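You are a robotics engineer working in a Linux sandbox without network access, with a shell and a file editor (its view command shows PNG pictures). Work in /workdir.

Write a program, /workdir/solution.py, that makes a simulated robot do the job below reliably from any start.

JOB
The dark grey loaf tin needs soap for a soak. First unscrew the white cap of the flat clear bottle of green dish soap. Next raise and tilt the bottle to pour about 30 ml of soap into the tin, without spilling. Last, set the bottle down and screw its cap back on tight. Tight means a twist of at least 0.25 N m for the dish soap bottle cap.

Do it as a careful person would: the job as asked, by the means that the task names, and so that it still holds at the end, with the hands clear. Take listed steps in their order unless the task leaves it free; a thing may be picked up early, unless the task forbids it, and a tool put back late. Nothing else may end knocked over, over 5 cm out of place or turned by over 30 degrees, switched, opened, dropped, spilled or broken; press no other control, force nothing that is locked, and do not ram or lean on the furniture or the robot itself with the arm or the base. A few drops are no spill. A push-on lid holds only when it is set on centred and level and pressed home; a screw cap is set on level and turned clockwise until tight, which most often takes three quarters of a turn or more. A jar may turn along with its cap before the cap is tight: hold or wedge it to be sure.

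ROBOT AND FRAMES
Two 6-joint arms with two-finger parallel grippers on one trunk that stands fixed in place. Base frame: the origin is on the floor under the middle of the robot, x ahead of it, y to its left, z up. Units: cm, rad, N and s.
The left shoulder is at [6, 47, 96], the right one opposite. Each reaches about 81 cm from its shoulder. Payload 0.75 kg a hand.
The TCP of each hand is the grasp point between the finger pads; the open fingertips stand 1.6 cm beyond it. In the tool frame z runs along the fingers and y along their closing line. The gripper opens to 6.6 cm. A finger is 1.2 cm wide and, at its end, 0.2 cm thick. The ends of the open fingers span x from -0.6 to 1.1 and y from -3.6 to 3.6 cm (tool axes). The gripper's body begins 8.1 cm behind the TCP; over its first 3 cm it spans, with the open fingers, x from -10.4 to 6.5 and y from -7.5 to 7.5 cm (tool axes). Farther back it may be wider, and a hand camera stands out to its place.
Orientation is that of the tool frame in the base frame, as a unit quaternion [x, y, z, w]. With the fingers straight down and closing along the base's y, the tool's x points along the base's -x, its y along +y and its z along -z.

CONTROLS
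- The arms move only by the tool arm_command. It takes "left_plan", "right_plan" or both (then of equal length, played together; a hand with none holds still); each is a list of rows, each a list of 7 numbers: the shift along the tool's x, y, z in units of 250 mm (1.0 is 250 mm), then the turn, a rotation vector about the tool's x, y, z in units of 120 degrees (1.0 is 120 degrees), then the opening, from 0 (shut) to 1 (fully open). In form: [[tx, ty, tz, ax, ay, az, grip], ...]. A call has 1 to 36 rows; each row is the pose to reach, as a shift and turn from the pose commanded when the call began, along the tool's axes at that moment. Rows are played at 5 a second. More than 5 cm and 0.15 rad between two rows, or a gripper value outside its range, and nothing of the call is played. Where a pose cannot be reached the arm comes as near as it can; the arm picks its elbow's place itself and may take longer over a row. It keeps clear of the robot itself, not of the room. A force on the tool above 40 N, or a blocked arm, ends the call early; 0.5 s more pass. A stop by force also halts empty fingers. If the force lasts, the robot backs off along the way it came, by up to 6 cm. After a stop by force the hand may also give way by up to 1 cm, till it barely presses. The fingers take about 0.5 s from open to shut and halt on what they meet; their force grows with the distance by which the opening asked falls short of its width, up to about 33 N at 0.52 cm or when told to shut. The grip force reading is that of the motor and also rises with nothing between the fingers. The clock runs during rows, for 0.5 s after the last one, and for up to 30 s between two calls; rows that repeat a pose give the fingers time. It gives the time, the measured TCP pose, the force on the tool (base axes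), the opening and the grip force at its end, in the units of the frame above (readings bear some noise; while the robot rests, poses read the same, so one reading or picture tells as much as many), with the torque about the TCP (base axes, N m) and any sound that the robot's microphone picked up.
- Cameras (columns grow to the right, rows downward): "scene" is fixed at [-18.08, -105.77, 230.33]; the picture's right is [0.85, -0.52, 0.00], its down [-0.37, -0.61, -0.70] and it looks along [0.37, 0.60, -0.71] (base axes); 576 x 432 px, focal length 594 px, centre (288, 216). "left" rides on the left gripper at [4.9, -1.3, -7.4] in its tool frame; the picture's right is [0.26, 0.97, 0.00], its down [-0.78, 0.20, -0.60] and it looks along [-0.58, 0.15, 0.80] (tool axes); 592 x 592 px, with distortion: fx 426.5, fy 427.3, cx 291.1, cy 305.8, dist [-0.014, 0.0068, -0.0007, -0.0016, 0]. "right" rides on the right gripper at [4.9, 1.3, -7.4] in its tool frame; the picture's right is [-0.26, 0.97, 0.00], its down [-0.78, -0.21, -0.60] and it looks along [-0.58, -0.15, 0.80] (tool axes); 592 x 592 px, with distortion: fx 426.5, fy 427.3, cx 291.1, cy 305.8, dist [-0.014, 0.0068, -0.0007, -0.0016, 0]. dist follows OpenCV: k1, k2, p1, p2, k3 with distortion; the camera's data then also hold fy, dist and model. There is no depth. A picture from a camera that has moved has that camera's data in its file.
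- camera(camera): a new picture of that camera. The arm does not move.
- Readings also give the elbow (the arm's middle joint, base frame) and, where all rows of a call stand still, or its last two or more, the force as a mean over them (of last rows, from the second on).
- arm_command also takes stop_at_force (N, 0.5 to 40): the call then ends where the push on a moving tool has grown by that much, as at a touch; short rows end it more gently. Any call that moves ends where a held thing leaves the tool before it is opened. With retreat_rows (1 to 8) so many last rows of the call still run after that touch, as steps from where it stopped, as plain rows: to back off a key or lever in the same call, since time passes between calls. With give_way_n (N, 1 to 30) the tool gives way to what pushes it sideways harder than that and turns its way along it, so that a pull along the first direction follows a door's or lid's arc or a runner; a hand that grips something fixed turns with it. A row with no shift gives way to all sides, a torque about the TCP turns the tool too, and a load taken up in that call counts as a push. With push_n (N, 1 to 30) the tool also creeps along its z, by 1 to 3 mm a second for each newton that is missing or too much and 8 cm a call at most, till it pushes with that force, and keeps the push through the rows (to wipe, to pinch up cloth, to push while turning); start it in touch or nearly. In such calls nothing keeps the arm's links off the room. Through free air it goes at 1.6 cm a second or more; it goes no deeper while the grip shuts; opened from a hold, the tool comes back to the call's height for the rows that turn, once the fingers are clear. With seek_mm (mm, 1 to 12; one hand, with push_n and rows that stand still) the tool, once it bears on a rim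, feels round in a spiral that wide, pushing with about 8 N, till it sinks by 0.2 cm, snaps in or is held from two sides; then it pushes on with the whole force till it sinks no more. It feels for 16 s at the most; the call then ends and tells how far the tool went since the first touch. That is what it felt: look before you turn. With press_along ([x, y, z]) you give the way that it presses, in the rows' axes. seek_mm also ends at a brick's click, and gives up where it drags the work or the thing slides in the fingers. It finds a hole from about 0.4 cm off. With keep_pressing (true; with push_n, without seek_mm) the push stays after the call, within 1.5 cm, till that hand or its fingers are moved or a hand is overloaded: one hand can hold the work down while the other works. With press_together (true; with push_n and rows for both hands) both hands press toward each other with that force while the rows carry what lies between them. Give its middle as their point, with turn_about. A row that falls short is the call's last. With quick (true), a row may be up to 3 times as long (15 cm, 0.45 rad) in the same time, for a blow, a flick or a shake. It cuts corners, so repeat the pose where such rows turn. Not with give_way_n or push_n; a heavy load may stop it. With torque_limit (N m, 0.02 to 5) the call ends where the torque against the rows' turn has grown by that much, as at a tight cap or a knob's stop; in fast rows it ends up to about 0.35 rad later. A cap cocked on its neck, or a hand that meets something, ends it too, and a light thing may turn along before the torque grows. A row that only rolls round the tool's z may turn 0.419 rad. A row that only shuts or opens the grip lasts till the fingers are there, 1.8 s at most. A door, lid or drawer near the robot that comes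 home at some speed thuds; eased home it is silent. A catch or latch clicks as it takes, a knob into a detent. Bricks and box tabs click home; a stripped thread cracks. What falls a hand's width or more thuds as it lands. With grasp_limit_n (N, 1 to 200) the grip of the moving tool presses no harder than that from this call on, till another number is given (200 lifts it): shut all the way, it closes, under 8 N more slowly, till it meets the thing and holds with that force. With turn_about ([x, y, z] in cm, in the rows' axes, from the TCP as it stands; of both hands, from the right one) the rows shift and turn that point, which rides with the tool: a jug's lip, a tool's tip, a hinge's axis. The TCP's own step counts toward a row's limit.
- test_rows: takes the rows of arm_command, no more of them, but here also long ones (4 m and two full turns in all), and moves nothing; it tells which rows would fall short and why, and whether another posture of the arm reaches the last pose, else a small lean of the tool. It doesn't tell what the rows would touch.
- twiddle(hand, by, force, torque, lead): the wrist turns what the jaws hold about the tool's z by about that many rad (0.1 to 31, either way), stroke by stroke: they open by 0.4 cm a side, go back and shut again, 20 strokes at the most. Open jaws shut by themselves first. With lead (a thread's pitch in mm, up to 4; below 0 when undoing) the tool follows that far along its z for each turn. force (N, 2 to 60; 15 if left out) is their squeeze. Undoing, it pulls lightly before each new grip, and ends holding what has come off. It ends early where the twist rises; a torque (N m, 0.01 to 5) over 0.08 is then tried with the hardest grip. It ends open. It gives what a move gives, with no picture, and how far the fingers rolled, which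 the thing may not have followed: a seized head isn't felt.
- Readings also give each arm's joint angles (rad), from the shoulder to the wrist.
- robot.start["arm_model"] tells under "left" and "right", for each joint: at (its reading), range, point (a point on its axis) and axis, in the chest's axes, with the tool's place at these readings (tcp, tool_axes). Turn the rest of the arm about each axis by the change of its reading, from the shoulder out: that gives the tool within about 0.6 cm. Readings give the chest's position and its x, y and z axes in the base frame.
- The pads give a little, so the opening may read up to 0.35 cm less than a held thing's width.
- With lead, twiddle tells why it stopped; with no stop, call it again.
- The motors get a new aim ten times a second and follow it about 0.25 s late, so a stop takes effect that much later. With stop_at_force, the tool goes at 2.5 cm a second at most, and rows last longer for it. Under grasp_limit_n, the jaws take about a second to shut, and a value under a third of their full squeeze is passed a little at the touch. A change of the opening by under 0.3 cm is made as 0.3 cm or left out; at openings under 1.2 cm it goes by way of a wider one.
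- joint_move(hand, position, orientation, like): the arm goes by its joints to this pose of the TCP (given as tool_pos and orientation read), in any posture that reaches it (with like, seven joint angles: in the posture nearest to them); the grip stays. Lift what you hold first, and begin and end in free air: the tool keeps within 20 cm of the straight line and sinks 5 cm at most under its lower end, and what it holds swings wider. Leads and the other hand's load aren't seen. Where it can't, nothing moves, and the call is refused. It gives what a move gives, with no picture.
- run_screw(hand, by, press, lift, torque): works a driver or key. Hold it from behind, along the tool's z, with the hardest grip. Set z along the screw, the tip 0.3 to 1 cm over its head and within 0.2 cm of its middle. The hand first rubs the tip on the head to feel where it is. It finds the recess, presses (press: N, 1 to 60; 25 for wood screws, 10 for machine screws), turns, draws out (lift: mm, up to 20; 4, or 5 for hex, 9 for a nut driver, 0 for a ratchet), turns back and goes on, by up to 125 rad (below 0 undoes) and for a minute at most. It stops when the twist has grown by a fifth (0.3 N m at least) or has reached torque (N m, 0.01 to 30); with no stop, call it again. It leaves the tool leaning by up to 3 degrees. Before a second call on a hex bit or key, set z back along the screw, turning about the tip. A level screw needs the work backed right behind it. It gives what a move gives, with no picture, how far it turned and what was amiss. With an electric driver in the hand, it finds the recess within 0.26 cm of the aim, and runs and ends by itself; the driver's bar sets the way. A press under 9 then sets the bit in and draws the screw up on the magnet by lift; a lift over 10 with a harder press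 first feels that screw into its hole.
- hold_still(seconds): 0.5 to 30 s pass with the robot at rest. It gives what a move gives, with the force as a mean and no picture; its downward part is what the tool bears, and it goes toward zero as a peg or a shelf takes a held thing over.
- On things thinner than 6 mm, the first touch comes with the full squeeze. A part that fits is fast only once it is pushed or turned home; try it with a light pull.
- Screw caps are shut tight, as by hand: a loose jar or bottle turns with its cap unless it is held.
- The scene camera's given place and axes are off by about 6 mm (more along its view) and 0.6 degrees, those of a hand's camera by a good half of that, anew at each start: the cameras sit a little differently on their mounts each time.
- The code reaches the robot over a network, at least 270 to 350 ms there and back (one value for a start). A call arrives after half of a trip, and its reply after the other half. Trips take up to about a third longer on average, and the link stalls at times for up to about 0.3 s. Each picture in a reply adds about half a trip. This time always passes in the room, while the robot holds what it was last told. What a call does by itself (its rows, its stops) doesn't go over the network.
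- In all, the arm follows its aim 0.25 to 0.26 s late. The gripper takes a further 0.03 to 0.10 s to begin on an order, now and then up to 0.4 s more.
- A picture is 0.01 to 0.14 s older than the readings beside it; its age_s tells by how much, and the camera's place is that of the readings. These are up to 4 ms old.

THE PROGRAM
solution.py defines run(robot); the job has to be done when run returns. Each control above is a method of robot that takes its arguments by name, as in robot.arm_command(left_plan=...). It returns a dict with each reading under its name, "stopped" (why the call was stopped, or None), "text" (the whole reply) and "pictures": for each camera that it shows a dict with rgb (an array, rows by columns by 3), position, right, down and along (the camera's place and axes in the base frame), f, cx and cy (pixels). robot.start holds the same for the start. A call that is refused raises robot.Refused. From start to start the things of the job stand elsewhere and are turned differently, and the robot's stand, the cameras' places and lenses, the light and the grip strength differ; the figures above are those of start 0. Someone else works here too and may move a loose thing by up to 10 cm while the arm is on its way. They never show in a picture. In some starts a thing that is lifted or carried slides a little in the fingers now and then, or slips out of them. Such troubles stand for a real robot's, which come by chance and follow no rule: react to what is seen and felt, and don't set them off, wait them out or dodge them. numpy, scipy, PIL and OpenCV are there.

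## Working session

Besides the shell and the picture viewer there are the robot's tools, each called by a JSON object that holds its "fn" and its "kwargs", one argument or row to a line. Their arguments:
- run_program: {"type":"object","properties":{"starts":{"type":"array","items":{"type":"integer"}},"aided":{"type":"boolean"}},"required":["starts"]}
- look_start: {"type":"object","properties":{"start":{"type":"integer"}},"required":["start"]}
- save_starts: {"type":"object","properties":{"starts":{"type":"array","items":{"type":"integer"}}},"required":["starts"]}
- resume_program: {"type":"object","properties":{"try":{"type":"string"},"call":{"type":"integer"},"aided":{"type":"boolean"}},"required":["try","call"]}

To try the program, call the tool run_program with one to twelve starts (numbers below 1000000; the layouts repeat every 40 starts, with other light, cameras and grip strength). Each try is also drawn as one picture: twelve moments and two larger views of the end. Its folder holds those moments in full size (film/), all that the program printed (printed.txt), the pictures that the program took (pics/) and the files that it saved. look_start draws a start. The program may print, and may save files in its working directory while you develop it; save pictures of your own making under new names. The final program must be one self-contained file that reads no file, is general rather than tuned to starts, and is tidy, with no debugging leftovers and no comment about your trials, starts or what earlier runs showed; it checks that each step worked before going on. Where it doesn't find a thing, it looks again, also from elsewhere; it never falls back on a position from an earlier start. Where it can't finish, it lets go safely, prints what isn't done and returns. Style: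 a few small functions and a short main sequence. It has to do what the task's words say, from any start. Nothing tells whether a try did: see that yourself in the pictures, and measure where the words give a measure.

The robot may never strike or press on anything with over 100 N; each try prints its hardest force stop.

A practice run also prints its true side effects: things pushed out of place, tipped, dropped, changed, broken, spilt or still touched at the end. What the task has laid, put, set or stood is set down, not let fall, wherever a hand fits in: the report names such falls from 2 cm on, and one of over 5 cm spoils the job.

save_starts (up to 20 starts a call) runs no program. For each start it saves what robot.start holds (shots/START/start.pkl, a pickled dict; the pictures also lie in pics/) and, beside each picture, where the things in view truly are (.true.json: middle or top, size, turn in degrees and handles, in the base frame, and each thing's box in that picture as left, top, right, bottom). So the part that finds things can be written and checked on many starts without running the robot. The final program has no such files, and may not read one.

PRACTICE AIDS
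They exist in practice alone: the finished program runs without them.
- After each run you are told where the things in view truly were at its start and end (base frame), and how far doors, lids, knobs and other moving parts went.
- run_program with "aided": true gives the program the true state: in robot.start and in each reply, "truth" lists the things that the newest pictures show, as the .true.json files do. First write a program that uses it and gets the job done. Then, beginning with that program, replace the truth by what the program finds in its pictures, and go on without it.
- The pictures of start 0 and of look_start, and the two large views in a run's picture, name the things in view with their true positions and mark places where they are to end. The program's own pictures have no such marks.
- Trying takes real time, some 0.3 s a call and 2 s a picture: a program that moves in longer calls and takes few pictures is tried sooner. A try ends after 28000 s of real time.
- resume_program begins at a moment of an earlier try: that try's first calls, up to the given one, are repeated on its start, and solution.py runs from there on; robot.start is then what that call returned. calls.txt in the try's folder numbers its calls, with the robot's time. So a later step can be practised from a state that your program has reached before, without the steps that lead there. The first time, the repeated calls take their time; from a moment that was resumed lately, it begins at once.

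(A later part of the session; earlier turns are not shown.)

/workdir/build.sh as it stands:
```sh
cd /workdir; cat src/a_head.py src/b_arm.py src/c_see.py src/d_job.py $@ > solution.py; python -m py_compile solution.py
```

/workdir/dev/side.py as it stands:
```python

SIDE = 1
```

{"fn": "run_program", "kwargs": {
  "starts": [0,2,9,13,16,17,18,25,30,31,37,39],
  "aided": true
}}

```text
start 0: the program ran to its end; ended at 6 s after 4 calls; force stops 0; side effects: none; picture: runs/018_start0/film.png
truly, at the start (base frame, cm): dish soap bottle middle [58.4, -13.4, 100.7], turned 140.0 degrees; loaf tin middle [57.4, 20.9, 93.5], turned 9.0 degrees; dish brush middle [37.0, 75.0, 92.0], turned -90.0 degrees; porridge bowl middle [65.5, 38.5, 93.4], turned -90.0 degrees; dish soap bottle cap middle [58.4, -13.4, 110.8], turned 140.0 degrees
truly, at the end (base frame, cm): dish soap bottle middle [58.4, -13.4, 100.7], turned 140.0 degrees; loaf tin middle [57.4, 20.9, 93.5], turned 9.0 degrees; dish soap bottle cap middle [58.4, -13.4, 110.8], turned 140.0 degrees; used mug middle [76.0, 1.5, 94.7], turned -140.0 degrees; dish brush middle [37.0, 75.0, 92.0], turned -90.0 degrees; top drawer middle [52.5, 13.4, 77.4], slid to 0.0 (shut 0.0, open 42.0); china salt pot middle [87.2, -6.2, 93.7], turned -90.0 degrees; porridge bowl middle [65.5, 38.5, 93.4], turned -90.0 degrees; olive oil bottle middle [92.7, -10.8, 98.1], turned -93.0 degrees; sink stopper middle [88.5, 1.5, 91.3], turned -90.0 degrees; tap lever middle [85.2, -42.6, 95.1], turned to 0.0 degrees (shut 0.0, open 26.0); olive oil bottle cap middle [92.7, -10.8, 105.6], turned -93.0 degrees; furred glass middle [84.0, 12.0, 94.6], turned -90.0 degrees
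truly, parts that move: top drawer slides from 0 (shut) to 420 (open) mm: 0 at the start, 0 to 0 on the way, 0 at the end; tap lever turns from 0 (shut) to 26 (open) degrees: 0 at the start, 0 to 0 on the way, 0 at the end

start 2: the program ran to its end; ended at 6 s after 4 calls; force stops 0; side effects: none; picture: runs/018_start2/film.png
truly, at the start (base frame, cm): dish soap bottle middle [58.8, -12.9, 100.7], turned -6.0 degrees; loaf tin middle [52.0, 17.0, 93.5], turned -90.0 degrees; dish brush middle [32.0, 75.0, 92.0], turned -90.0 degrees; porridge bowl middle [60.5, 38.5, 93.4], turned -90.0 degrees; used fork middle [60.0, 51.0, 91.1], turned -6.0 degrees; mug of coffee middle [59.0, 66.5, 94.7], turned -120.0 degrees; greasy spoon middle [60.0, 56.0, 90.9], turned 3.0 degrees; dish soap bottle cap middle [58.8, -12.9, 110.8], turned -6.0 degrees
truly, at the end (base frame, cm): dish soap bottle middle [58.8, -12.9, 100.7], turned -6.0 degrees; loaf tin middle [52.0, 17.0, 93.5], turned -90.0 degrees; dish soap bottle cap middle [58.8, -12.9, 110.8], turned -6.0 degrees; used mug middle [71.0, 1.5, 94.7], turned -140.0 degrees; china salt pot middle [82.2, -6.2, 93.7], turned -90.0 degrees; dish brush middle [32.0, 75.0, 92.0], turned -90.0 degrees; olive oil bottle middle [87.7, -10.8, 98.1], turned -93.0 degrees; sink stopper middle [83.5, 1.5, 91.3], turned -90.0 degrees; olive oil bottle cap middle [87.7, -10.8, 105.6], turned -93.0 degrees; porridge bowl middle [60.5, 38.5, 93.4], turned -90.0 degrees; tap lever middle [80.2, -42.6, 95.1], turned to 0.0 degrees (shut 0.0, open 26.0); furred glass middle [79.0, 12.0, 94.6], turned -90.0 degrees; used fork middle [60.0, 51.0, 91.1], turned -6.0 degrees; tap temperature collar middle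 [81.9, -43.1, 94.5], turned to -0.0 degrees (shut 0.0, open 88.0); mug of coffee middle [59.0, 66.5, 94.7], turned -120.0 degrees; greasy spoon middle [60.0, 56.0, 90.9], turned 3.0 degrees
truly, parts that move: tap lever turns from 0 (shut) to 26 (open) degrees: 0 at the start, 0 to 0 on the way, 0 at the end; tap temperature collar turns from 0 (shut) to 88 (open) degrees: -0 at the start, -0 to -0 on the way, -0 at the end

start 9: the program ran to its end; ended at 6 s after 4 calls; force stops 0; side effects: none; picture: runs/018_start9/film.png
truly, at the start (base frame, cm): dish soap bottle middle [51.4, -2.8, 100.7], turned 35.0 degrees; loaf tin middle [52.0, 27.0, 93.5], turned -90.0 degrees; porridge bowl middle [60.5, 48.5, 93.4], turned -90.0 degrees; dish brush middle [32.0, 85.0, 92.0], turned -90.0 degrees; used fork middle [60.0, 61.0, 91.1], turned -6.0 degrees
truly, at the end (base frame, cm): dish soap bottle middle [51.4, -2.8, 100.7], turned 35.0 degrees; loaf tin middle [52.0, 27.0, 93.5], turned -90.0 degrees; dish soap bottle cap middle [51.4, -2.8, 110.8], turned 35.0 degrees; used mug middle [71.0, 11.5, 94.7], turned -140.0 degrees; top drawer middle [47.5, 23.4, 77.4], slid to 0.0 (shut 0.0, open 42.0); porridge bowl middle [60.5, 48.5, 93.4], turned -90.0 degrees; china salt pot middle [82.2, 3.8, 93.7], turned -90.0 degrees; dish brush middle [32.0, 85.0, 92.0], turned -90.0 degrees; used fork middle [60.0, 61.0, 91.1], turned -6.0 degrees; tap lever middle [80.2, -32.6, 95.1], turned to 0.0 degrees (shut 0.0, open 26.0); olive oil bottle middle [87.7, -0.8, 98.1], turned -93.0 degrees; sink stopper middle [83.5, 11.5, 91.3], turned -90.0 degrees
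truly, parts that move: top drawer slides from 0 (shut) to 420 (open) mm: 0 at the start, 0 to 0 on the way, 0 at the end; tap lever turns from 0 (shut) to 26 (open) degrees: 0 at the start, 0 to 0 on the way, 0 at the end

start 13: the program ran to its end; ended at 6 s after 4 calls; force stops 0; side effects: none; picture: runs/018_start13/film.png
truly, at the start (base frame, cm): dish soap bottle middle [66.8, -20.9, 100.7], turned 102.0 degrees; loaf tin middle [59.4, 13.3, 93.5], turned 173.0 degrees; dish brush middle [32.0, 70.0, 92.0], turned -90.0 degrees; dish soap bottle cap middle [66.8, -20.9, 110.8], turned 102.0 degrees; mug of coffee middle [59.0, 61.5, 94.7], turned -120.0 degrees; porridge bowl middle [60.5, 33.5, 93.4], turned -90.0 degrees; used fork middle [60.0, 46.0, 91.1], turned -6.0 degrees; greasy spoon middle [60.0, 51.0, 90.9], turned 3.0 degrees
truly, at the end (base frame, cm): dish soap bottle middle [66.8, -20.9, 100.7], turned 102.0 degrees; loaf tin middle [59.4, 13.3, 93.5], turned 173.0 degrees; dish soap bottle cap middle [66.8, -20.9, 110.8], turned 102.0 degrees; used mug middle [71.0, -3.5, 94.7], turned -140.0 degrees; china salt pot middle [82.2, -11.3, 93.7], turned -90.0 degrees; olive oil bottle middle [87.7, -15.8, 98.1], turned -93.0 degrees; dish brush middle [32.0, 70.0, 92.0], turned -90.0 degrees; olive oil bottle cap middle [87.7, -15.8, 105.6], turned -93.0 degrees; tap lever middle [80.2, -47.7, 95.1], turned to 0.0 degrees (shut 0.0, open 26.0); sink stopper middle [83.5, -3.5, 91.3], turned -90.0 degrees; tap temperature collar middle [81.9, -48.1, 94.5], turned to -0.0 degrees (shut 0.0, open 88.0); yellow sponge middle [94.3, -27.7, 96.4]; wine vinegar bottle middle [94.5, -20.0, 101.4], turned -68.0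 degrees; furred glass middle [79.0, 7.0, 94.6], turned -90.0 degrees; sponge stand middle [94.4, -27.7, 93.2], turned -87.0 degrees; sunflower oil bottle middle [94.3, -13.9, 100.4], turned -80.0 degrees
truly, parts that move: tap lever turns from 0 (shut) to 26 (open) degrees: 0 at the start, 0 to 0 on the way, 0 at the end; tap temperature collar turns from 0 (shut) to 88 (open) degrees: -0 at the start, -0 to -0 on the way, -0 at the end; tap spout turns from 0 (shut) to -70 (open) degrees: 0 at the start, 0 to 0 on the way, 0 at the end

start 16: the program ran to its end; ended at 6 s after 4 calls; force stops 0; side effects: none; picture: runs/018_start16/film.png
truly, at the start (base frame, cm): dish soap bottle middle [69.1, -11.8, 100.7], turned -27.0 degrees; loaf tin middle [62.3, 14.7, 93.5], turned 73.0 degrees; dish brush middle [42.0, 80.0, 92.0], turned -90.0 degrees
truly, at the end (base frame, cm): dish soap bottle middle [69.1, -11.8, 100.7], turned -27.0 degrees; loaf tin middle [62.3, 14.7, 93.5], turned 73.0 degrees; dish soap bottle cap middle [69.1, -11.8, 110.8], turned -27.0 degrees; used mug middle [81.0, 6.5, 94.7], turned -140.0 degrees; china salt pot middle [92.2, -1.2, 93.7], turned -90.0 degrees; tap lever middle [90.2, -37.6, 95.1], turned to 0.0 degrees (shut 0.0, open 26.0); tap temperature collar middle [91.9, -38.1, 94.5], turned to -0.0 degrees (shut 0.0, open 88.0); olive oil bottle middle [97.7, -5.8, 98.1], turned -93.0 degrees; olive oil bottle cap middle [97.7, -5.8, 105.6], turned -93.0 degrees; top drawer middle [57.5, 18.4, 77.4], slid to 0.0 (shut 0.0, open 42.0); dish brush middle [42.0, 80.0, 92.0], turned -90.0 degrees; sink stopper middle [93.5, 6.5, 91.3], turned -90.0 degrees; yellow sponge middle [104.3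, -17.6, 96.4]; furred glass middle [89.0, 17.0, 94.6], turned -90.0 degrees; sponge stand middle [104.4, -17.6, 93.2], turned -87.0 degrees; wine vinegar bottle middle [104.6, -10.0, 101.4], turned -68.0 degrees
truly, parts that move: tap lever turns from 0 (shut) to 26 (open) degrees: 0 at the start, 0 to 0 on the way, 0 at the end; tap temperature collar turns from 0 (shut) to 88 (open) degrees: -0 at the start, -0 to -0 on the way, -0 at the end; tap spout turns from 0 (shut) to -70 (open) degrees: 0 at the start, 0 to 0 on the way, 0 at the end; top drawer slides from 0 (shut) to 420 (open) mm: 0 at the start, 0 to 0 on the way, 0 at the end

start 17: the program ran to its end; ended at 6 s after 4 calls; force stops 0; side effects: none; picture: runs/018_start17/film.png
truly, at the start (base frame, cm): dish soap bottle middle [55.1, -4.9, 100.7], turned -15.0 degrees; loaf tin middle [67.1, 22.0, 93.5], turned -3.0 degrees; dish brush middle [42.0, 80.0, 92.0], turned -90.0 degrees
truly, at the end (base frame, cm): dish soap bottle middle [55.1, -4.9, 100.7], turned -15.0 degrees; loaf tin middle [67.1, 22.0, 93.5], turned -3.0 degrees; dish soap bottle cap middle [55.1, -4.9, 110.8], turned -14.0 degrees; top drawer middle [57.5, 18.4, 77.4], slid to 0.0 (shut 0.0, open 42.0); used mug middle [81.0, 6.5, 94.7], turned -140.0 degrees; dish brush middle [42.0, 80.0, 92.0], turned -90.0 degrees
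truly, parts that move: top drawer slides from 0 (shut) to 420 (open) mm: 0 at the start, 0 to 0 on the way, 0 at the end

start 18: the program ran to its end; ended at 6 s after 4 calls; force stops 0; side effects: none; picture: runs/018_start18/film.png
truly, at the start (base frame, cm): dish soap bottle middle [55.1, -20.2, 100.7], turned 110.0 degrees; loaf tin middle [52.1, 14.4, 93.5], turned 15.0 degrees; dish brush middle [32.0, 70.0, 92.0], turned -90.0 degrees; mug of coffee middle [59.0, 61.5, 94.7], turned -120.0 degrees; porridge bowl middle [60.5, 33.5, 93.4], turned -90.0 degrees; used fork middle [60.0, 46.0, 91.1], turned -6.0 degrees; greasy spoon middle [60.0, 51.0, 90.9], turned 3.0 degrees
truly, at the end (base frame, cm): dish soap bottle middle [55.1, -20.2, 100.7], turned 110.0 degrees; loaf tin middle [52.1, 14.4, 93.5], turned 15.0 degrees; dish soap bottle cap middle [55.1, -20.2, 110.8], turned 110.0 degrees; dish brush middle [32.0, 70.0, 92.0], turned -90.0 degrees; used mug middle [71.0, -3.5, 94.7], turned -140.0 degrees; china salt pot middle [82.2, -11.2, 93.7], turned -90.0 degrees; top drawer middle [47.5, 8.4, 77.4], slid to 0.0 (shut 0.0, open 42.0); mug of coffee middle [59.0, 61.5, 94.7], turned -120.0 degrees; porridge bowl middle [60.5, 33.5, 93.4], turned -90.0 degrees; used fork middle [60.0, 46.0, 91.1], turned -6.0 degrees; tap lever middle [80.2, -47.6, 95.1], turned to 0.0 degrees (shut 0.0, open 26.0); olive oil bottle middle [87.7, -15.8, 98.1], turned -93.0 degrees; greasy spoon middle [60.0, 51.0, 90.9], turned 3.0 degrees; olive oil bottle cap middle [87.7, -15.8, 105.6], turned -93.0 degrees; sink stopper middle [83.5, -3.5, 91.3], turned -90.0 degrees; furred glass middle [79.0, 7.0, 94.6], turned -90.0 degrees
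truly, parts that move: tap lever turns from 0 (shut) to 26 (open) degrees: 0 at the start, 0 to 0 on the way, 0 at the end; top drawer slides from 0 (shut) to 420 (open) mm: 0 at the start, 0 to 0 on the way, 0 at the end; tap temperature collar turns from 0 (shut) to 88 (open) degrees: -0 at the start, -0 to -0 on the way, -0 at the end

start 25: the program ran to its end; ended at 6 s after 4 calls; force stops 0; side effects: none; picture: runs/018_start25/film.png
truly, at the start (base frame, cm): dish soap bottle middle [49.4, -4.8, 100.7], turned -12.0 degrees; loaf tin middle [54.3, 20.1, 93.5], turned 86.0 degrees; porridge bowl middle [60.5, 43.5, 93.4], turned -90.0 degrees; dish brush middle [32.0, 80.0, 92.0], turned -90.0 degrees; used fork middle [60.0, 56.0, 91.1], turned -6.0 degrees; greasy spoon middle [60.0, 61.0, 90.9], turned 3.0 degrees; mug of coffee middle [59.0, 71.5, 94.7], turned -120.0 degrees
truly, at the end (base frame, cm): dish soap bottle middle [49.4, -4.8, 100.7], turned -12.0 degrees; loaf tin middle [54.3, 20.1, 93.5], turned 86.0 degrees; dish soap bottle cap middle [49.4, -4.8, 110.8], turned -11.0 degrees; used mug middle [71.0, 6.5, 94.7], turned -140.0 degrees; porridge bowl middle [60.5, 43.5, 93.4], turned -90.0 degrees; dish brush middle [32.0, 80.0, 92.0], turned -90.0 degrees; china salt pot middle [82.2, -1.2, 93.7], turned -90.0 degrees; used fork middle [60.0, 56.0, 91.1], turned -6.0 degrees; greasy spoon middle [60.0, 61.0, 90.9], turned 3.0 degrees; mug of coffee middle [59.0, 71.5, 94.7], turned -120.0 degrees

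start 30: the program ran to its end; ended at 6 s after 4 calls; force stops 0; side effects: none; picture: runs/018_start30/film.png
truly, at the start (base frame, cm): dish soap bottle middle [63.2, -6.4, 100.7], turned -43.0 degrees; loaf tin middle [52.2, 26.8, 93.5], turned -175.0 degrees; porridge bowl middle [60.5, 43.5, 93.4], turned -90.0 degrees; dish brush middle [32.0, 80.0, 92.0], turned -90.0 degrees; used fork middle [60.0, 56.0, 91.1], turned -6.0 degrees; greasy spoon middle [60.0, 61.0, 90.9], turned 3.0 degrees; mug of coffee middle [59.0, 71.5, 94.7], turned -120.0 degrees
truly, at the end (base frame, cm): dish soap bottle middle [63.2, -6.4, 100.7], turned -43.0 degrees; loaf tin middle [52.2, 26.8, 93.5], turned -175.0 degrees; dish soap bottle cap middle [63.2, -6.4, 110.8], turned -43.0 degrees; used mug middle [71.0, 6.5, 94.7], turned -140.0 degrees; china salt pot middle [82.2, -1.2, 93.7], turned -90.0 degrees; olive oil bottle middle [87.7, -5.8, 98.1], turned -93.0 degrees; sink stopper middle [83.5, 6.5, 91.3], turned -90.0 degrees; olive oil bottle cap middle [87.7, -5.8, 105.6], turned -93.0 degrees; top drawer middle [47.5, 18.4, 77.4], slid to 0.0 (shut 0.0, open 42.0); furred glass middle [79.0, 17.0, 94.6], turned -90.0 degrees; tap lever middle [80.2, -37.6, 95.1], turned to 0.0 degrees (shut 0.0, open 26.0); porridge bowl middle [60.5, 43.5, 93.4], turned -90.0 degrees; dish brush middle [32.0, 80.0, 92.0], turned -90.0 degrees; tap temperature collar middle [81.9, -38.1, 94.5], turned to -0.0 degrees (shut 0.0, open 88.0); wine vinegar bottle middle [94.6, -10.0, 101.4], turned -68.0 degrees; sunflower oil bottle middle [94.3, -3.9, 100.4], turned -80.0 degrees
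truly, parts that move: tap lever turns from 0 (shut) to 26 (open) degrees: 0 at the start, 0 to 0 on the way, 0 at the end; tap temperature collar turns from 0 (shut) to 88 (open) degrees: -0 at the start, -0 to -0 on the way, -0 at the end; top drawer slides from 0 (shut) to 420 (open) mm: 0 at the start, 0 to 0 on the way, 0 at the end

start 31: the program ran to its end; ended at 6 s after 4 calls; force stops 0; side effects: none; picture: runs/018_start31/film.png
truly, at the start (base frame, cm): dish soap bottle middle [56.3, -23.2, 100.7], turned -172.0 degrees; loaf tin middle [50.5, 10.0, 93.5], turned 115.0 degrees; dish brush middle [32.0, 70.0, 92.0], turned -90.0 degrees; dish soap bottle cap middle [56.3, -23.2, 110.8], turned -172.0 degrees; mug of coffee middle [59.0, 61.5, 94.7], turned -120.0 degrees; porridge bowl middle [60.5, 33.5, 93.4], turned -90.0 degrees; used fork middle [60.0, 46.0, 91.1], turned -6.0 degrees; greasy spoon middle [60.0, 51.0, 90.9], turned 3.0 degrees
truly, at the end (base frame, cm): dish soap bottle middle [56.3, -23.2, 100.7], turned -172.0 degrees; loaf tin middle [50.5, 10.0, 93.5], turned 115.0 degrees; dish soap bottle cap middle [56.3, -23.2, 110.8], turned -172.0 degrees; dish brush middle [32.0, 70.0, 92.0], turned -90.0 degrees; used mug middle [71.0, -3.5, 94.7], turned -140.0 degrees; china salt pot middle [82.2, -11.3, 93.7], turned -90.0 degrees; mug of coffee middle [59.0, 61.5, 94.7], turned -120.0 degrees; tap lever middle [80.2, -47.7, 95.1], turned to 0.0 degrees (shut 0.0, open 26.0); porridge bowl middle [60.5, 33.5, 93.4], turned -90.0 degrees; used fork middle [60.0, 46.0, 91.1], turned -6.0 degrees; greasy spoon middle [60.0, 51.0, 90.9], turned 3.0 degrees; olive oil bottle middle [87.7, -15.8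, 98.1], turned -93.0 degrees; tap temperature collar middle [81.9, -48.1, 94.5], turned to -0.0 degrees (shut 0.0, open 88.0); olive oil bottle cap middle [87.7, -15.8, 105.6], turned -93.0 degrees; sink stopper middle [83.5, -3.5, 91.3], turned -90.0 degrees
truly, parts that move: tap lever turns from 0 (shut) to 26 (open) degrees: 0 at the start, 0 to 0 on the way, 0 at the end; top drawer slides from 0 (shut) to 420 (open) mm: 0 at the start, 0 to 0 on the way, 0 at the end; tap temperature collar turns from 0 (shut) to 88 (open) degrees: -0 at the start, -0 to -0 on the way, -0 at the end

start 37: the program ran to its end; ended at 6 s after 4 calls; force stops 0; side effects: none; picture: runs/018_start37/film.png
truly, at the start (base frame, cm): dish soap bottle middle [57.9, -1.5, 100.7], turned -76.0 degrees; loaf tin middle [52.0, 23.3, 93.5], turned 169.0 degrees; porridge bowl middle [60.5, 43.5, 93.4], turned -90.0 degrees; dish brush middle [32.0, 80.0, 92.0], turned -90.0 degrees; used fork middle [60.0, 56.0, 91.1], turned -6.0 degrees; greasy spoon middle [60.0, 61.0, 90.9], turned 3.0 degrees; mug of coffee middle [59.0, 71.5, 94.7], turned -120.0 degrees
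truly, at the end (base frame, cm): dish soap bottle middle [57.9, -1.5, 100.7], turned -76.0 degrees; loaf tin middle [52.0, 23.3, 93.5], turned 169.0 degrees; dish soap bottle cap middle [57.9, -1.5, 110.8], turned -75.0 degrees; used mug middle [71.0, 6.5, 94.7], turned -140.0 degrees; top drawer middle [47.5, 18.4, 77.4], slid to 0.0 (shut 0.0, open 42.0); china salt pot middle [82.2, -1.2, 93.7], turned -90.0 degrees; sink stopper middle [83.5, 6.5, 91.3], turned -90.0 degrees; furred glass middle [79.0, 17.0, 94.6], turned -90.0 degrees; olive oil bottle middle [87.7, -5.8, 98.1], turned -93.0 degrees; porridge bowl middle [60.5, 43.5, 93.4], turned -90.0 degrees; olive oil bottle cap middle [87.7, -5.8, 105.6], turned -93.0 degrees; dish brush middle [32.0, 80.0, 92.0], turned -90.0 degrees; used fork middle [60.0, 56.0, 91.1], turned -6.0 degrees; greasy spoon middle [60.0, 61.0, 90.9], turned 3.0 degrees; second drawer middle [47.4, 18.4, 60.9], slid to 0.0 (shut 0.0, open 42.0); sunflower oil bottle middle [94.3, -3.9, 100.4], turned -80.0 degrees
truly, parts that move: top drawer slides from 0 (shut) to 420 (open) mm: 0 at the start, 0 to 0 on the way, 0 at the end; tap lever turns from 0 (shut) to 26 (open) degrees: 0 at the start, 0 to 0 on the way, 0 at the end; second drawer slides from 0 (shut) to 420 (open) mm: 0 at the start, 0 to 0 on the way, 0 at the end

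start 39: the program ran to its end; ended at 6 s after 4 calls; force stops 0; side effects: none; picture: runs/018_start39/film.png
truly, at the start (base frame, cm): dish soap bottle middle [56.1, -20.4, 100.7], turned 165.0 degrees; loaf tin middle [52.0, -0.6, 93.5], turned 89.0 degrees; dish brush middle [32.0, 60.0, 92.0], turned -90.0 degrees; dish soap bottle cap middle [56.1, -20.4, 110.8], turned 165.0 degrees; mug of coffee middle [59.0, 51.5, 94.7], turned -120.0 degrees; greasy spoon middle [60.0, 41.0, 90.9], turned 3.0 degrees; used fork middle [60.0, 36.0, 91.1], turned -6.0 degrees; porridge bowl middle [60.5, 23.5, 93.4], turned -90.0 degrees
truly, at the end (base frame, cm): dish soap bottle middle [56.1, -20.4, 100.7], turned 165.0 degrees; loaf tin middle [52.0, -0.6, 93.5], turned 89.0 degrees; dish soap bottle cap middle [56.1, -20.4, 110.8], turned 165.0 degrees; dish brush middle [32.0, 60.0, 92.0], turned -90.0 degrees; used mug middle [71.0, -13.5, 94.7], turned -140.0 degrees; china salt pot middle [82.2, -21.3, 93.7], turned -90.0 degrees; mug of coffee middle [59.0, 51.5, 94.7], turned -120.0 degrees; sink stopper middle [83.5, -13.5, 91.3], turned -90.0 degrees; furred glass middle [79.0, -3.0, 94.6], turned -90.0 degrees; olive oil bottle middle [87.7, -25.8, 98.1], turned -93.0 degrees; olive oil bottle cap middle [87.7, -25.8, 105.6], turned -93.0 degrees; greasy spoon middle [60.0, 41.0, 90.9], turned 3.0 degrees; used fork middle [60.0, 36.0, 91.1], turned -6.0 degrees; porridge bowl middle [60.5, 23.5, 93.4], turned -90.0 degrees
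```

```bash
cd /workdir && sh build.sh dev/side.py dev/hook.py; python -m pyflakes solution.py 2>/dev/null | head
```

```text
(no output)
```

{"fn": "run_program", "kwargs": {
  "starts": [0,2,9,13,16,17,18,25,30,31,37,39],
  "aided": true
}}

```text
start 0: the program ran to its end; ended at 402 s after 137 calls; force stops 0; side effects: dish soap tipped; dish soap is still touched; dish soap/cap is still touched; picture: runs/019_start0/film.png
truly, at the start (base frame, cm): dish soap bottle middle [58.4, -13.4, 100.7], turned 140.0 degrees; loaf tin middle [57.4, 20.9, 93.5], turned 9.0 degrees; dish brush middle [37.0, 75.0, 92.0], turned -90.0 degrees; porridge bowl middle [65.5, 38.5, 93.4], turned -90.0 degrees; dish soap bottle cap middle [58.4, -13.4, 110.8], turned 140.0 degrees
truly, at the end (base frame, cm): dish soap bottle middle [58.9, 9.1, 109.1], turned -155.0 degrees; loaf tin middle [57.4, 20.9, 93.5], turned 9.0 degrees; dish soap bottle cap middle [38.8, 23.6, 134.2], turned 48.0 degrees; used mug middle [76.0, 1.5, 94.7], turned -140.0 degrees; furred glass middle [84.0, 12.0, 94.6], turned -90.0 degrees; top drawer middle [52.5, 13.4, 77.4], slid to 0.0 (shut 0.0, open 42.0); porridge bowl middle [65.5, 38.5, 93.4], turned -90.0 degrees; china salt pot middle [87.2, -6.2, 93.7], turned -90.0 degrees; sink stopper middle [88.5, 1.5, 91.3], turned -90.0 degrees; tomato middle [79.4, 34.8, 92.6]; olive oil bottle cap middle [92.7, -10.8, 105.6], turned -93.0 degrees; spray bottle trigger middle [98.0, 12.6, 112.5], turned to -0.0 degrees (shut 0.0, open 20.0); spray bottle middle [97.5, 9.0, 103.5], turned -98.0 degrees; water jug middle [93.0, 26.0, 100.5], turned -70.0 degrees; olive oil bottle middle [92.7, -10.8, 98.1], turned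 -93.0 degrees; sunflower oil bottle cap middle [99.3, -8.9, 110.1], turned -80.0 degrees
truly, parts that move: tap lever turns from 0 (shut) to 26 (open) degrees: 0 at the start, 0 to 0 on the way, 0 at the end; top drawer slides from 0 (shut) to 420 (open) mm: 0 at the start, 0 to 0 on the way, 0 at the end; tap temperature collar turns from 0 (shut) to 88 (open) degrees: -0 at the start, -0 to -0 on the way, -0 at the end; tap spout turns from 0 (shut) to -70 (open) degrees: 0 at the start, 0 to 0 on the way, 0 at the end; second drawer slides from 0 (shut) to 420 (open) mm: 0 at the start, 0 to 0 on the way, 0 at the end; spray bottle trigger turns from 0 (shut) to 20 (open) degrees: -0 at the start, -0 to -0 on the way, -0 at the end; kettle switch turns from 0 (shut) to 14 (open) degrees: 0 at the start, 0 to 0 on the way, 0 at the end
un
    _run(spy)
    ~~~~^^^^^
  File "solution.py", line 806, in run
    job.pour()
    ~~~~~~~~^^
  File "solution.py", line 875, in g
    r = f(self, *a, **k); log('   NOTE', name, *[f'{t}={getattr(self, t, None)}' for t in attrs], r if r is not None else ''); return r
  File "solution.py", line 705, in pour
    right, dry, tilt, soap = self.right, self.aim_mouth(), 60, 0
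                                         ~~~~~~~~~~~~~~^^
  File "solution.py", line 701, in aim_mouth
    raise Failed("the bottle couldn't be aimed at the tin")
<run_path>.Failed: the bottle couldn't be aimed at the tin

start 2: the program ran to its end; ended at 146 s after 53 calls; force stops 0; side effects: none; picture: runs/019_start2/film.png
truly, at the start (base frame, cm): dish soap bottle middle [58.8, -12.9, 100.7], turned -6.0 degrees; loaf tin middle [52.0, 17.0, 93.5], turned -90.0 degrees; dish brush middle [32.0, 75.0, 92.0], turned -90.0 degrees; porridge bowl middle [60.5, 38.5, 93.4], turned -90.0 degrees; used fork middle [60.0, 51.0, 91.1], turned -6.0 degrees; mug of coffee middle [59.0, 66.5, 94.7], turned -120.0 degrees; greasy spoon middle [60.0, 56.0, 90.9], turned 3.0 degrees; dish soap bottle cap middle [58.8, -12.9, 110.8], turned -6.0 degrees
truly, at the end (base frame, cm): dish soap bottle middle [34.2, 21.6, 100.7], turned 66.0 degrees; loaf tin middle [52.0, 17.0, 93.5], turned -90.0 degrees; dish soap bottle cap middle [34.2, 21.6, 110.8], turned 66.0 degrees; top drawer middle [47.5, 13.4, 77.4], slid to 0.0 (shut 0.0, open 42.0); porridge bowl middle [60.5, 38.5, 93.4], turned -90.0 degrees
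truly, parts that move: tap spout turns from 0 (shut) to -70 (open) degrees: 0 at the start, 0 to 0 on the way, 0 at the end; tap lever turns from 0 (shut) to 26 (open) degrees: 0 at the start, 0 to 0 on the way, 0 at the end; tap temperature collar turns from 0 (shut) to 88 (open) degrees: -0 at the start, -0 to -0 on the way, -0 at the end; top drawer slides from 0 (shut) to 420 (open) mm: 0 at the start, 0 to 0 on the way, 0 at the end
Traceback (most recent call last):
  File "solution.py", line 891, in run
    _run(spy)
    ~~~~^^^^^
  File "solution.py", line 802, in run
    job.square_up()
    ~~~~~~~~~~~~~^^
  File "solution.py", line 576, in square_up
    bottle = self.over_cap(bottle, 80)
  File "solution.py", line 556, in over_cap
    raise Failed("the left hand doesn't see the bottle")
<run_path>.Failed: the left hand doesn't see the bottle

start 9: the program ran to its end; ended at 217 s after 70 calls; force stops 0; side effects: none; picture: runs/019_start9/film.png
truly, at the start (base frame, cm): dish soap bottle middle [51.4, -2.8, 100.7], turned 35.0 degrees; loaf tin middle [52.0, 27.0, 93.5], turned -90.0 degrees; porridge bowl middle [60.5, 48.5, 93.4], turned -90.0 degrees; dish brush middle [32.0, 85.0, 92.0], turned -90.0 degrees; used fork middle [60.0, 61.0, 91.1], turned -6.0 degrees
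truly, at the end (base frame, cm): dish soap bottle middle [31.2, 21.0, 100.7], turned 60.0 degrees; loaf tin middle [52.0, 27.0, 93.5], turned -90.0 degrees; dish soap bottle cap middle [31.2, 21.0, 110.8], turned 60.0 degrees; top drawer middle [47.5, 23.4, 77.4], slid to 0.0 (shut 0.0, open 42.0)
truly, parts that move: tap spout turns from 0 (shut) to -70 (open) degrees: 0 at the start, 0 to 0 on the way, 0 at the end; tap lever turns from 0 (shut) to 26 (open) degrees: 0 at the start, 0 to 0 on the way, 0 at the end; tap temperature collar turns from 0 (shut) to 88 (open) degrees: -0 at the start, -0 to -0 on the way, -0 at the end; top drawer slides from 0 (shut) to 420 (open) mm: 0 at the start, 0 to 0 on the way, 0 at the end
Traceback (most recent call last):
  File "solution.py", line 891, in run
    _run(spy)
    ~~~~^^^^^
  File "solution.py", line 802, in run
    job.square_up()
    ~~~~~~~~~~~~~^^
  File "solution.py", line 576, in square_up
    bottle = self.over_cap(bottle, 80)
  File "solution.py", line 556, in over_cap
    raise Failed("the left hand doesn't see the bottle")
<run_path>.Failed: the left hand doesn't see the bottle

start 13: the program ran to its end; ended at 154 s after 53 calls; force stops 0; side effects: none; picture: runs/019_start13/film.png
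truly, at the start (base frame, cm): dish soap bottle middle [66.8, -20.9, 100.7], turned 102.0 degrees; loaf tin middle [59.4, 13.3, 93.5], turned 173.0 degrees; dish brush middle [32.0, 70.0, 92.0], turned -90.0 degrees; dish soap bottle cap middle [66.8, -20.9, 110.8], turned 102.0 degrees; mug of coffee middle [59.0, 61.5, 94.7], turned -120.0 degrees; porridge bowl middle [60.5, 33.5, 93.4], turned -90.0 degrees; used fork middle [60.0, 46.0, 91.1], turned -6.0 degrees; greasy spoon middle [60.0, 51.0, 90.9], turned 3.0 degrees
truly, at the end (base frame, cm): dish soap bottle middle [31.9, 21.6, 100.7], turned 74.0 degrees; loaf tin middle [59.4, 13.3, 93.5], turned 173.0 degrees; dish soap bottle cap middle [31.9, 21.6, 110.8], turned 74.0 degrees; top drawer middle [47.5, 8.4, 77.4], slid to 0.0 (shut 0.0, open 42.0)
truly, parts that move: tap spout turns from 0 (shut) to -70 (open) degrees: 0 at the start, 0 to 0 on the way, 0 at the end; tap lever turns from 0 (shut) to 26 (open) degrees: 0 at the start, 0 to 0 on the way, 0 at the end; tap temperature collar turns from 0 (shut) to 88 (open) degrees: -0 at the start, -0 to -0 on the way, -0 at the end; spray bottle trigger turns from 0 (shut) to 20 (open) degrees: -0 at the start, -0 to -0 on the way, -0 at the end; top drawer slides from 0 (shut) to 420 (open) mm: 0 at the start, 0 to 0 on the way, 0 at the end
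Traceback (most recent call last):
  File "solution.py", line 891, in run
    _run(spy)
    ~~~~^^^^^
  File "solution.py", line 802, in run
    job.square_up()
    ~~~~~~~~~~~~~^^
  File "solution.py", line 576, in square_up
    bottle = self.over_cap(bottle, 80)
  File "solution.py", line 556, in over_cap
    raise Failed("the left hand doesn't see the bottle")
<run_path>.Failed: the left hand doesn't see the bottle

start 16: the program ran to its end; ended at 127 s after 45 calls; force stops 0; side effects: none; picture: runs/019_start16/film.png
truly, at the start (base frame, cm): dish soap bottle middle [69.1, -11.8, 100.7], turned -27.0 degrees; loaf tin middle [62.3, 14.7, 93.5], turned 73.0 degrees; dish brush middle [42.0, 80.0, 92.0], turned -90.0 degrees
truly, at the end (base frame, cm): dish soap bottle middle [41.9, 21.4, 100.7], turned 6.0 degrees; loaf tin middle [62.3, 14.7, 93.5], turned 73.0 degrees; dish soap bottle cap middle [41.9, 21.4, 110.8], turned 6.0 degrees; top drawer middle [57.5, 18.4, 77.4], slid to 0.0 (shut 0.0, open 42.0)
truly, parts that move: tap spout turns from 0 (shut) to -70 (open) degrees: 0 at the start, 0 to 0 on the way, 0 at the end; tap lever turns from 0 (shut) to 26 (open) degrees: 0 at the start, 0 to 0 on the way, 0 at the end; tap temperature collar turns from 0 (shut) to 88 (open) degrees: -0 at the start, -0 to -0 on the way, -0 at the end; top drawer slides from 0 (shut) to 420 (open) mm: 0 at the start, 0 to 0 on the way, 0 at the end
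Traceback (most recent call last):
  File "solution.py", line 891, in run
    _run(spy)
    ~~~~^^^^^
  File "solution.py", line 802, in run
    job.square_up()
    ~~~~~~~~~~~~~^^
  File "solution.py", line 576, in square_up
    bottle = self.over_cap(bottle, 80)
  File "solution.py", line 556, in over_cap
    raise Failed("the left hand doesn't see the bottle")
<run_path>.Failed: the left hand doesn't see the bottle

start 17: the program ran to its end; ended at 499 s after 217 calls; force stops 0; side effects: loaf tin was pushed out of place; picture: runs/019_start17/film.png
truly, at the start (base frame, cm): dish soap bottle middle [55.1, -4.9, 100.7], turned -15.0 degrees; loaf tin middle [67.1, 22.0, 93.5], turned -3.0 degrees; dish brush middle [42.0, 80.0, 92.0], turned -90.0 degrees
truly, at the end (base frame, cm): dish soap bottle middle [38.3, 23.3, 100.7], turned 67.0 degrees; loaf tin middle [61.2, 15.7, 93.5], turned 1.0 degrees; dish soap bottle cap middle [38.3, 23.3, 110.8], turned -81.0 degrees; top drawer middle [57.5, 18.4, 77.4], slid to 0.0 (shut 0.0, open 42.0); second drawer middle [57.4, 18.4, 60.9], slid to 0.0 (shut 0.0, open 42.0)
truly, parts that move: top drawer slides from 0 (shut) to 420 (open) mm: 0 at the start, 0 to 0 on the way, 0 at the end; kettle switch turns from 0 (shut) to 14 (open) degrees: 0 at the start, 0 to 0 on the way, 0 at the end; second drawer slides from 0 (shut) to 420 (open) mm: 0 at the start, 0 to 0 on the way, 0 at the end; spray bottle trigger turns from 0 (shut) to 20 (open) degrees: -0 at the start, -0 to -0 on the way, -0 at the end

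start 18: the program ran to its end; ended at 174 s after 60 calls; force stops 0; side effects: none; picture: runs/019_start18/film.png
truly, at the start (base frame, cm): dish soap bottle middle [55.1, -20.2, 100.7], turned 110.0 degrees; loaf tin middle [52.1, 14.4, 93.5], turned 15.0 degrees; dish brush middle [32.0, 70.0, 92.0], turned -90.0 degrees; mug of coffee middle [59.0, 61.5, 94.7], turned -120.0 degrees; porridge bowl middle [60.5, 33.5, 93.4], turned -90.0 degrees; used fork middle [60.0, 46.0, 91.1], turned -6.0 degrees; greasy spoon middle [60.0, 51.0, 90.9], turned 3.0 degrees
truly, at the end (base frame, cm): dish soap bottle middle [33.7, 23.0, 100.7], turned 71.0 degrees; loaf tin middle [52.1, 14.4, 93.5], turned 15.0 degrees; dish soap bottle cap middle [33.7, 23.0, 110.8], turned 71.0 degrees; top drawer middle [47.5, 8.4, 77.4], slid to 0.0 (shut 0.0, open 42.0); dish brush middle [32.0, 70.0, 92.0], turned -90.0 degrees
truly, parts that move: tap spout turns from 0 (shut) to -70 (open) degrees: 0 at the start, 0 to 0 on the way, 0 at the end; tap lever turns from 0 (shut) to 26 (open) degrees: 0 at the start, 0 to 0 on the way, 0 at the end; tap temperature collar turns from 0 (shut) to 88 (open) degrees: -0 at the start, -0 to -0 on the way, -0 at the end; top drawer slides from 0 (shut) to 420 (open) mm: 0 at the start, 0 to 0 on the way, 0 at the end
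Traceback (most recent call last):
  File "solution.py", line 891, in run
    _run(spy)
    ~~~~^^^^^
  File "solution.py", line 802, in run
    job.square_up()
    ~~~~~~~~~~~~~^^
  File "solution.py", line 576, in square_up
    bottle = self.over_cap(bottle, 80)
  File "solution.py", line 556, in over_cap
    raise Failed("the left hand doesn't see the bottle")
<run_path>.Failed: the left hand doesn't see the bottle

start 25: the program ran to its end; ended at 463 s after 219 calls; force stops 0; side effects: none; picture: runs/019_start25/film.png
truly, at the start (base frame, cm): dish soap bottle middle [49.4, -4.8, 100.7], turned -12.0 degrees; loaf tin middle [54.3, 20.1, 93.5], turned 86.0 degrees; porridge bowl middle [60.5, 43.5, 93.4], turned -90.0 degrees; dish brush middle [32.0, 80.0, 92.0], turned -90.0 degrees; used fork middle [60.0, 56.0, 91.1], turned -6.0 degrees; greasy spoon middle [60.0, 61.0, 90.9], turned 3.0 degrees; mug of coffee middle [59.0, 71.5, 94.7], turned -120.0 degrees
truly, at the end (base frame, cm): dish soap bottle middle [35.9, 19.2, 100.7], turned 65.0 degrees; loaf tin middle [54.3, 20.1, 93.5], turned 86.0 degrees; dish soap bottle cap middle [35.9, 19.2, 110.8], turned -46.0 degrees; used mug middle [71.0, 6.5, 94.7], turned -140.0 degrees; porridge bowl middle [60.5, 43.5, 93.4], turned -90.0 degrees
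truly, parts that move: top drawer slides from 0 (shut) to 420 (open) mm: 0 at the start, 0 to 0 on the way, 0 at the end; second drawer slides from 0 (shut) to 420 (open) mm: 0 at the start, 0 to 0 on the way, 0 at the end; spray bottle trigger turns from 0 (shut) to 20 (open) degrees: -0 at the start, -0 to -0 on the way, -0 at the end

start 30: the program ran to its end; ended at 280 s after 89 calls; force stops 0; side effects: none; picture: runs/019_start30/film.png
truly, at the start (base frame, cm): dish soap bottle middle [63.2, -6.4, 100.7], turned -43.0 degrees; loaf tin middle [52.2, 26.8, 93.5], turned -175.0 degrees; porridge bowl middle [60.5, 43.5, 93.4], turned -90.0 degrees; dish brush middle [32.0, 80.0, 92.0], turned -90.0 degrees; used fork middle [60.0, 56.0, 91.1], turned -6.0 degrees; greasy spoon middle [60.0, 61.0, 90.9], turned 3.0 degrees; mug of coffee middle [59.0, 71.5, 94.7], turned -120.0 degrees
truly, at the end (base frame, cm): dish soap bottle middle [29.7, 17.6, 100.7], turned 72.0 degrees; loaf tin middle [49.8, 22.9, 93.5], turned -171.0 degrees; dish soap bottle cap middle [29.7, 17.6, 110.8], turned 72.0 degrees; porridge bowl middle [60.5, 43.5, 93.4], turned -90.0 degrees; top drawer middle [47.5, 18.4, 77.4], slid to 0.0 (shut 0.0, open 42.0); used mug middle [71.0, 6.5, 94.7], turned -140.0 degrees; tomato middle [74.4, 39.8, 92.6]; furred glass middle [79.0, 17.0, 94.6], turned -90.0 degrees; used fork middle [60.0, 56.0, 91.1], turned -6.0 degrees
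truly, parts that move: top drawer slides from 0 (shut) to 420 (open) mm: 0 at the start, 0 to 0 on the way, 0 at the end; second drawer slides from 0 (shut) to 420 (open) mm: 0 at the start, 0 to 0 on the way, 0 at the end; kettle switch turns from 0 (shut) to 14 (open) degrees: 0 at the start, 0 to 0 on the way, 0 at the end; tap spout turns from 0 (shut) to -70 (open) degrees: 0 at the start, 0 to 0 on the way, 0 at the end; tap lever turns from 0 (shut) to 26 (open) degrees: 0 at the start, 0 to 0 on the way, 0 at the end; tap temperature collar turns from 0 (shut) to 88 (open) degrees: -0 at the start, -0 to -0 on the way, -0 at the end; spray bottle trigger turns from 0 (shut) to 20 (open) degrees: -0 at the start, -0 to -0 on the way, -0 at the end
Traceback (most recent call last):
  File "solution.py", line 891, in run
    _run(spy)
    ~~~~^^^^^
  File "solution.py", line 802, in run
    job.square_up()
    ~~~~~~~~~~~~~^^
  File "solution.py", line 576, in square_up
    bottle = self.over_cap(bottle, 80)
  File "solution.py", line 556, in over_cap
    raise Failed("the left hand doesn't see the bottle")
<run_path>.Failed: the left hand doesn't see the bottle

start 31: the program ran to its end; ended at 216 s after 77 calls; force stops 0; side effects: none; picture: runs/019_start31/film.png
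truly, at the start (base frame, cm): dish soap bottle middle [56.3, -23.2, 100.7], turned -172.0 degrees; loaf tin middle [50.5, 10.0, 93.5], turned 115.0 degrees; dish brush middle [32.0, 70.0, 92.0], turned -90.0 degrees; dish soap bottle cap middle [56.3, -23.2, 110.8], turned -172.0 degrees; mug of coffee middle [59.0, 61.5, 94.7], turned -120.0 degrees; porridge bowl middle [60.5, 33.5, 93.4], turned -90.0 degrees; used fork middle [60.0, 46.0, 91.1], turned -6.0 degrees; greasy spoon middle [60.0, 51.0, 90.9], turned 3.0 degrees
truly, at the end (base frame, cm): dish soap bottle middle [30.4, 23.8, 100.7], turned -112.0 degrees; loaf tin middle [50.5, 10.0, 93.5], turned 115.0 degrees; dish soap bottle cap middle [30.4, 23.8, 110.8], turned -112.0 degrees; top drawer middle [47.5, 8.4, 77.4], slid to 0.0 (shut 0.0, open 42.0); dish brush middle [32.0, 70.0, 92.0], turned -90.0 degrees
truly, parts that move: tap spout turns from 0 (shut) to -70 (open) degrees: 0 at the start, 0 to 0 on the way, 0 at the end; tap lever turns from 0 (shut) to 26 (open) degrees: 0 at the start, 0 to 0 on the way, 0 at the end; tap temperature collar turns from 0 (shut) to 88 (open) degrees: -0 at the start, -0 to -0 on the way, -0 at the end; top drawer slides from 0 (shut) to 420 (open) mm: 0 at the start, 0 to 0 on the way, 0 at the end
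Traceback (most recent call last):
  File "solution.py", line 891, in run
    _run(spy)
    ~~~~^^^^^
  File "solution.py", line 802, in run
    job.square_up()
    ~~~~~~~~~~~~~^^
  File "solution.py", line 576, in square_up
    bottle = self.over_cap(bottle, 80)
  File "solution.py", line 556, in over_cap
    raise Failed("the left hand doesn't see the bottle")
<run_path>.Failed: the left hand doesn't see the bottle

start 37: the program ran to its end; ended at 21 s after 6 calls; force stops 1, the hardest at 47 N; side effects: none; picture: runs/019_start37/film.png
truly, at the start (base frame, cm): dish soap bottle middle [57.9, -1.5, 100.7], turned -76.0 degrees; loaf tin middle [52.0, 23.3, 93.5], turned 169.0 degrees; porridge bowl middle [60.5, 43.5, 93.4], turned -90.0 degrees; dish brush middle [32.0, 80.0, 92.0], turned -90.0 degrees; used fork middle [60.0, 56.0, 91.1], turned -6.0 degrees; greasy spoon middle [60.0, 61.0, 90.9], turned 3.0 degrees; mug of coffee middle [59.0, 71.5, 94.7], turned -120.0 degrees
truly, at the end (base frame, cm): dish soap bottle middle [57.9, -1.5, 100.7], turned -76.0 degrees; loaf tin middle [58.1, 25.2, 93.5], turned 170.0 degrees; top drawer middle [47.5, 18.4, 77.4], slid to 0.0 (shut 0.0, open 42.0); porridge bowl middle [60.5, 43.5, 93.4], turned -90.0 degrees; dish soap bottle cap middle [57.9, -1.5, 110.8], turned -75.0 degrees; used mug middle [71.0, 6.5, 94.7], turned -140.0 degrees; tomato middle [74.4, 39.8, 92.6]; used fork middle [60.0, 56.0, 91.1], turned -6.0 degrees; second drawer middle [47.4, 18.4, 60.9], slid to 0.0 (shut 0.0, open 42.0); furred glass middle [79.0, 17.0, 94.6], turned -90.0 degrees; greasy spoon middle [60.0, 61.0, 90.9], turned 3.0 degrees
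truly, parts that move: top drawer slides from 0 (shut) to 420 (open) mm: 0 at the start, 0 to 0 on the way, 0 at the end; second drawer slides from 0 (shut) to 420 (open) mm: 0 at the start, 0 to 0 on the way, 0 at the end
e 800, in run
    job.pull_tin()
    ~~~~~~~~~~~~^^
  File "solution.py", line 487, in pull_tin
    left.go(rim, axes, 0.5, step=1.5)
    ~~~~~~~^^^^^^^^^^^^^^^^^^^^^^^^^^
  File "solution.py", line 138, in go
    asked = self.drive(goal, step)
  File "solution.py", line 130, in drive
    raise (Slipped if "left the tool" in stopped else Failed)(f"the {self.name} arm was stopped: {stopped}")
<run_path>.Failed: the left arm was stopped: stopped in row 3 (left hand): the force on the tool passed its limit at 47 N (the readings are from after the stop); the commanded pose is now the measured one

start 39: the program ran to its end; ended at 447 s after 207 calls; force stops 0; side effects: dish soap tipped; spilled 65 ml or g; dish soap/cap is still touched; something was spilt; picture: runs/019_start39/film.png
truly, at the start (base frame, cm): dish soap bottle middle [56.1, -20.4, 100.7], turned 165.0 degrees; loaf tin middle [52.0, -0.6, 93.5], turned 89.0 degrees; dish brush middle [32.0, 60.0, 92.0], turned -90.0 degrees; dish soap bottle cap middle [56.1, -20.4, 110.8], turned 165.0 degrees; mug of coffee middle [59.0, 51.5, 94.7], turned -120.0 degrees; greasy spoon middle [60.0, 41.0, 90.9], turned 3.0 degrees; used fork middle [60.0, 36.0, 91.1], turned -6.0 degrees; porridge bowl middle [60.5, 23.5, 93.4], turned -90.0 degrees
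truly, at the end (base frame, cm): dish soap bottle middle [40.0, 20.9, 92.2], turned -72.0 degrees; loaf tin middle [52.5, 0.1, 93.5], turned 89.0 degrees; dish soap bottle cap middle [23.8, 37.5, 119.3], turned -156.0 degrees; porridge bowl middle [60.5, 23.5, 93.4], turned -90.0 degrees; dish brush middle [32.0, 60.0, 92.0], turned -90.0 degrees; tomato middle [74.4, 19.8, 92.6]
truly, parts that move: spray bottle trigger turns from 0 (shut) to 20 (open) degrees: -0 at the start, -0 to -0 on the way, -0 at the end; kettle switch turns from 0 (shut) to 14 (open) degrees: 0 at the start, 0 to 0 on the way, 0 at the end; top drawer slides from 0 (shut) to 420 (open) mm: 0 at the start, 0 to 0 on the way, 0 at the end
Traceback (most recent call last):
  File "solution.py", line 891, in run
    _run(spy)
    ~~~~^^^^^
  File "solution.py", line 807, in run
    job.set_down()
    ~~~~~~~~~~~~^^
  File "solution.py", line 736, in set_down
    raise Failed("the right hand didn't get hold of the open bottle")
<run_path>.Failed: the right hand didn't get hold of the open bottle
```

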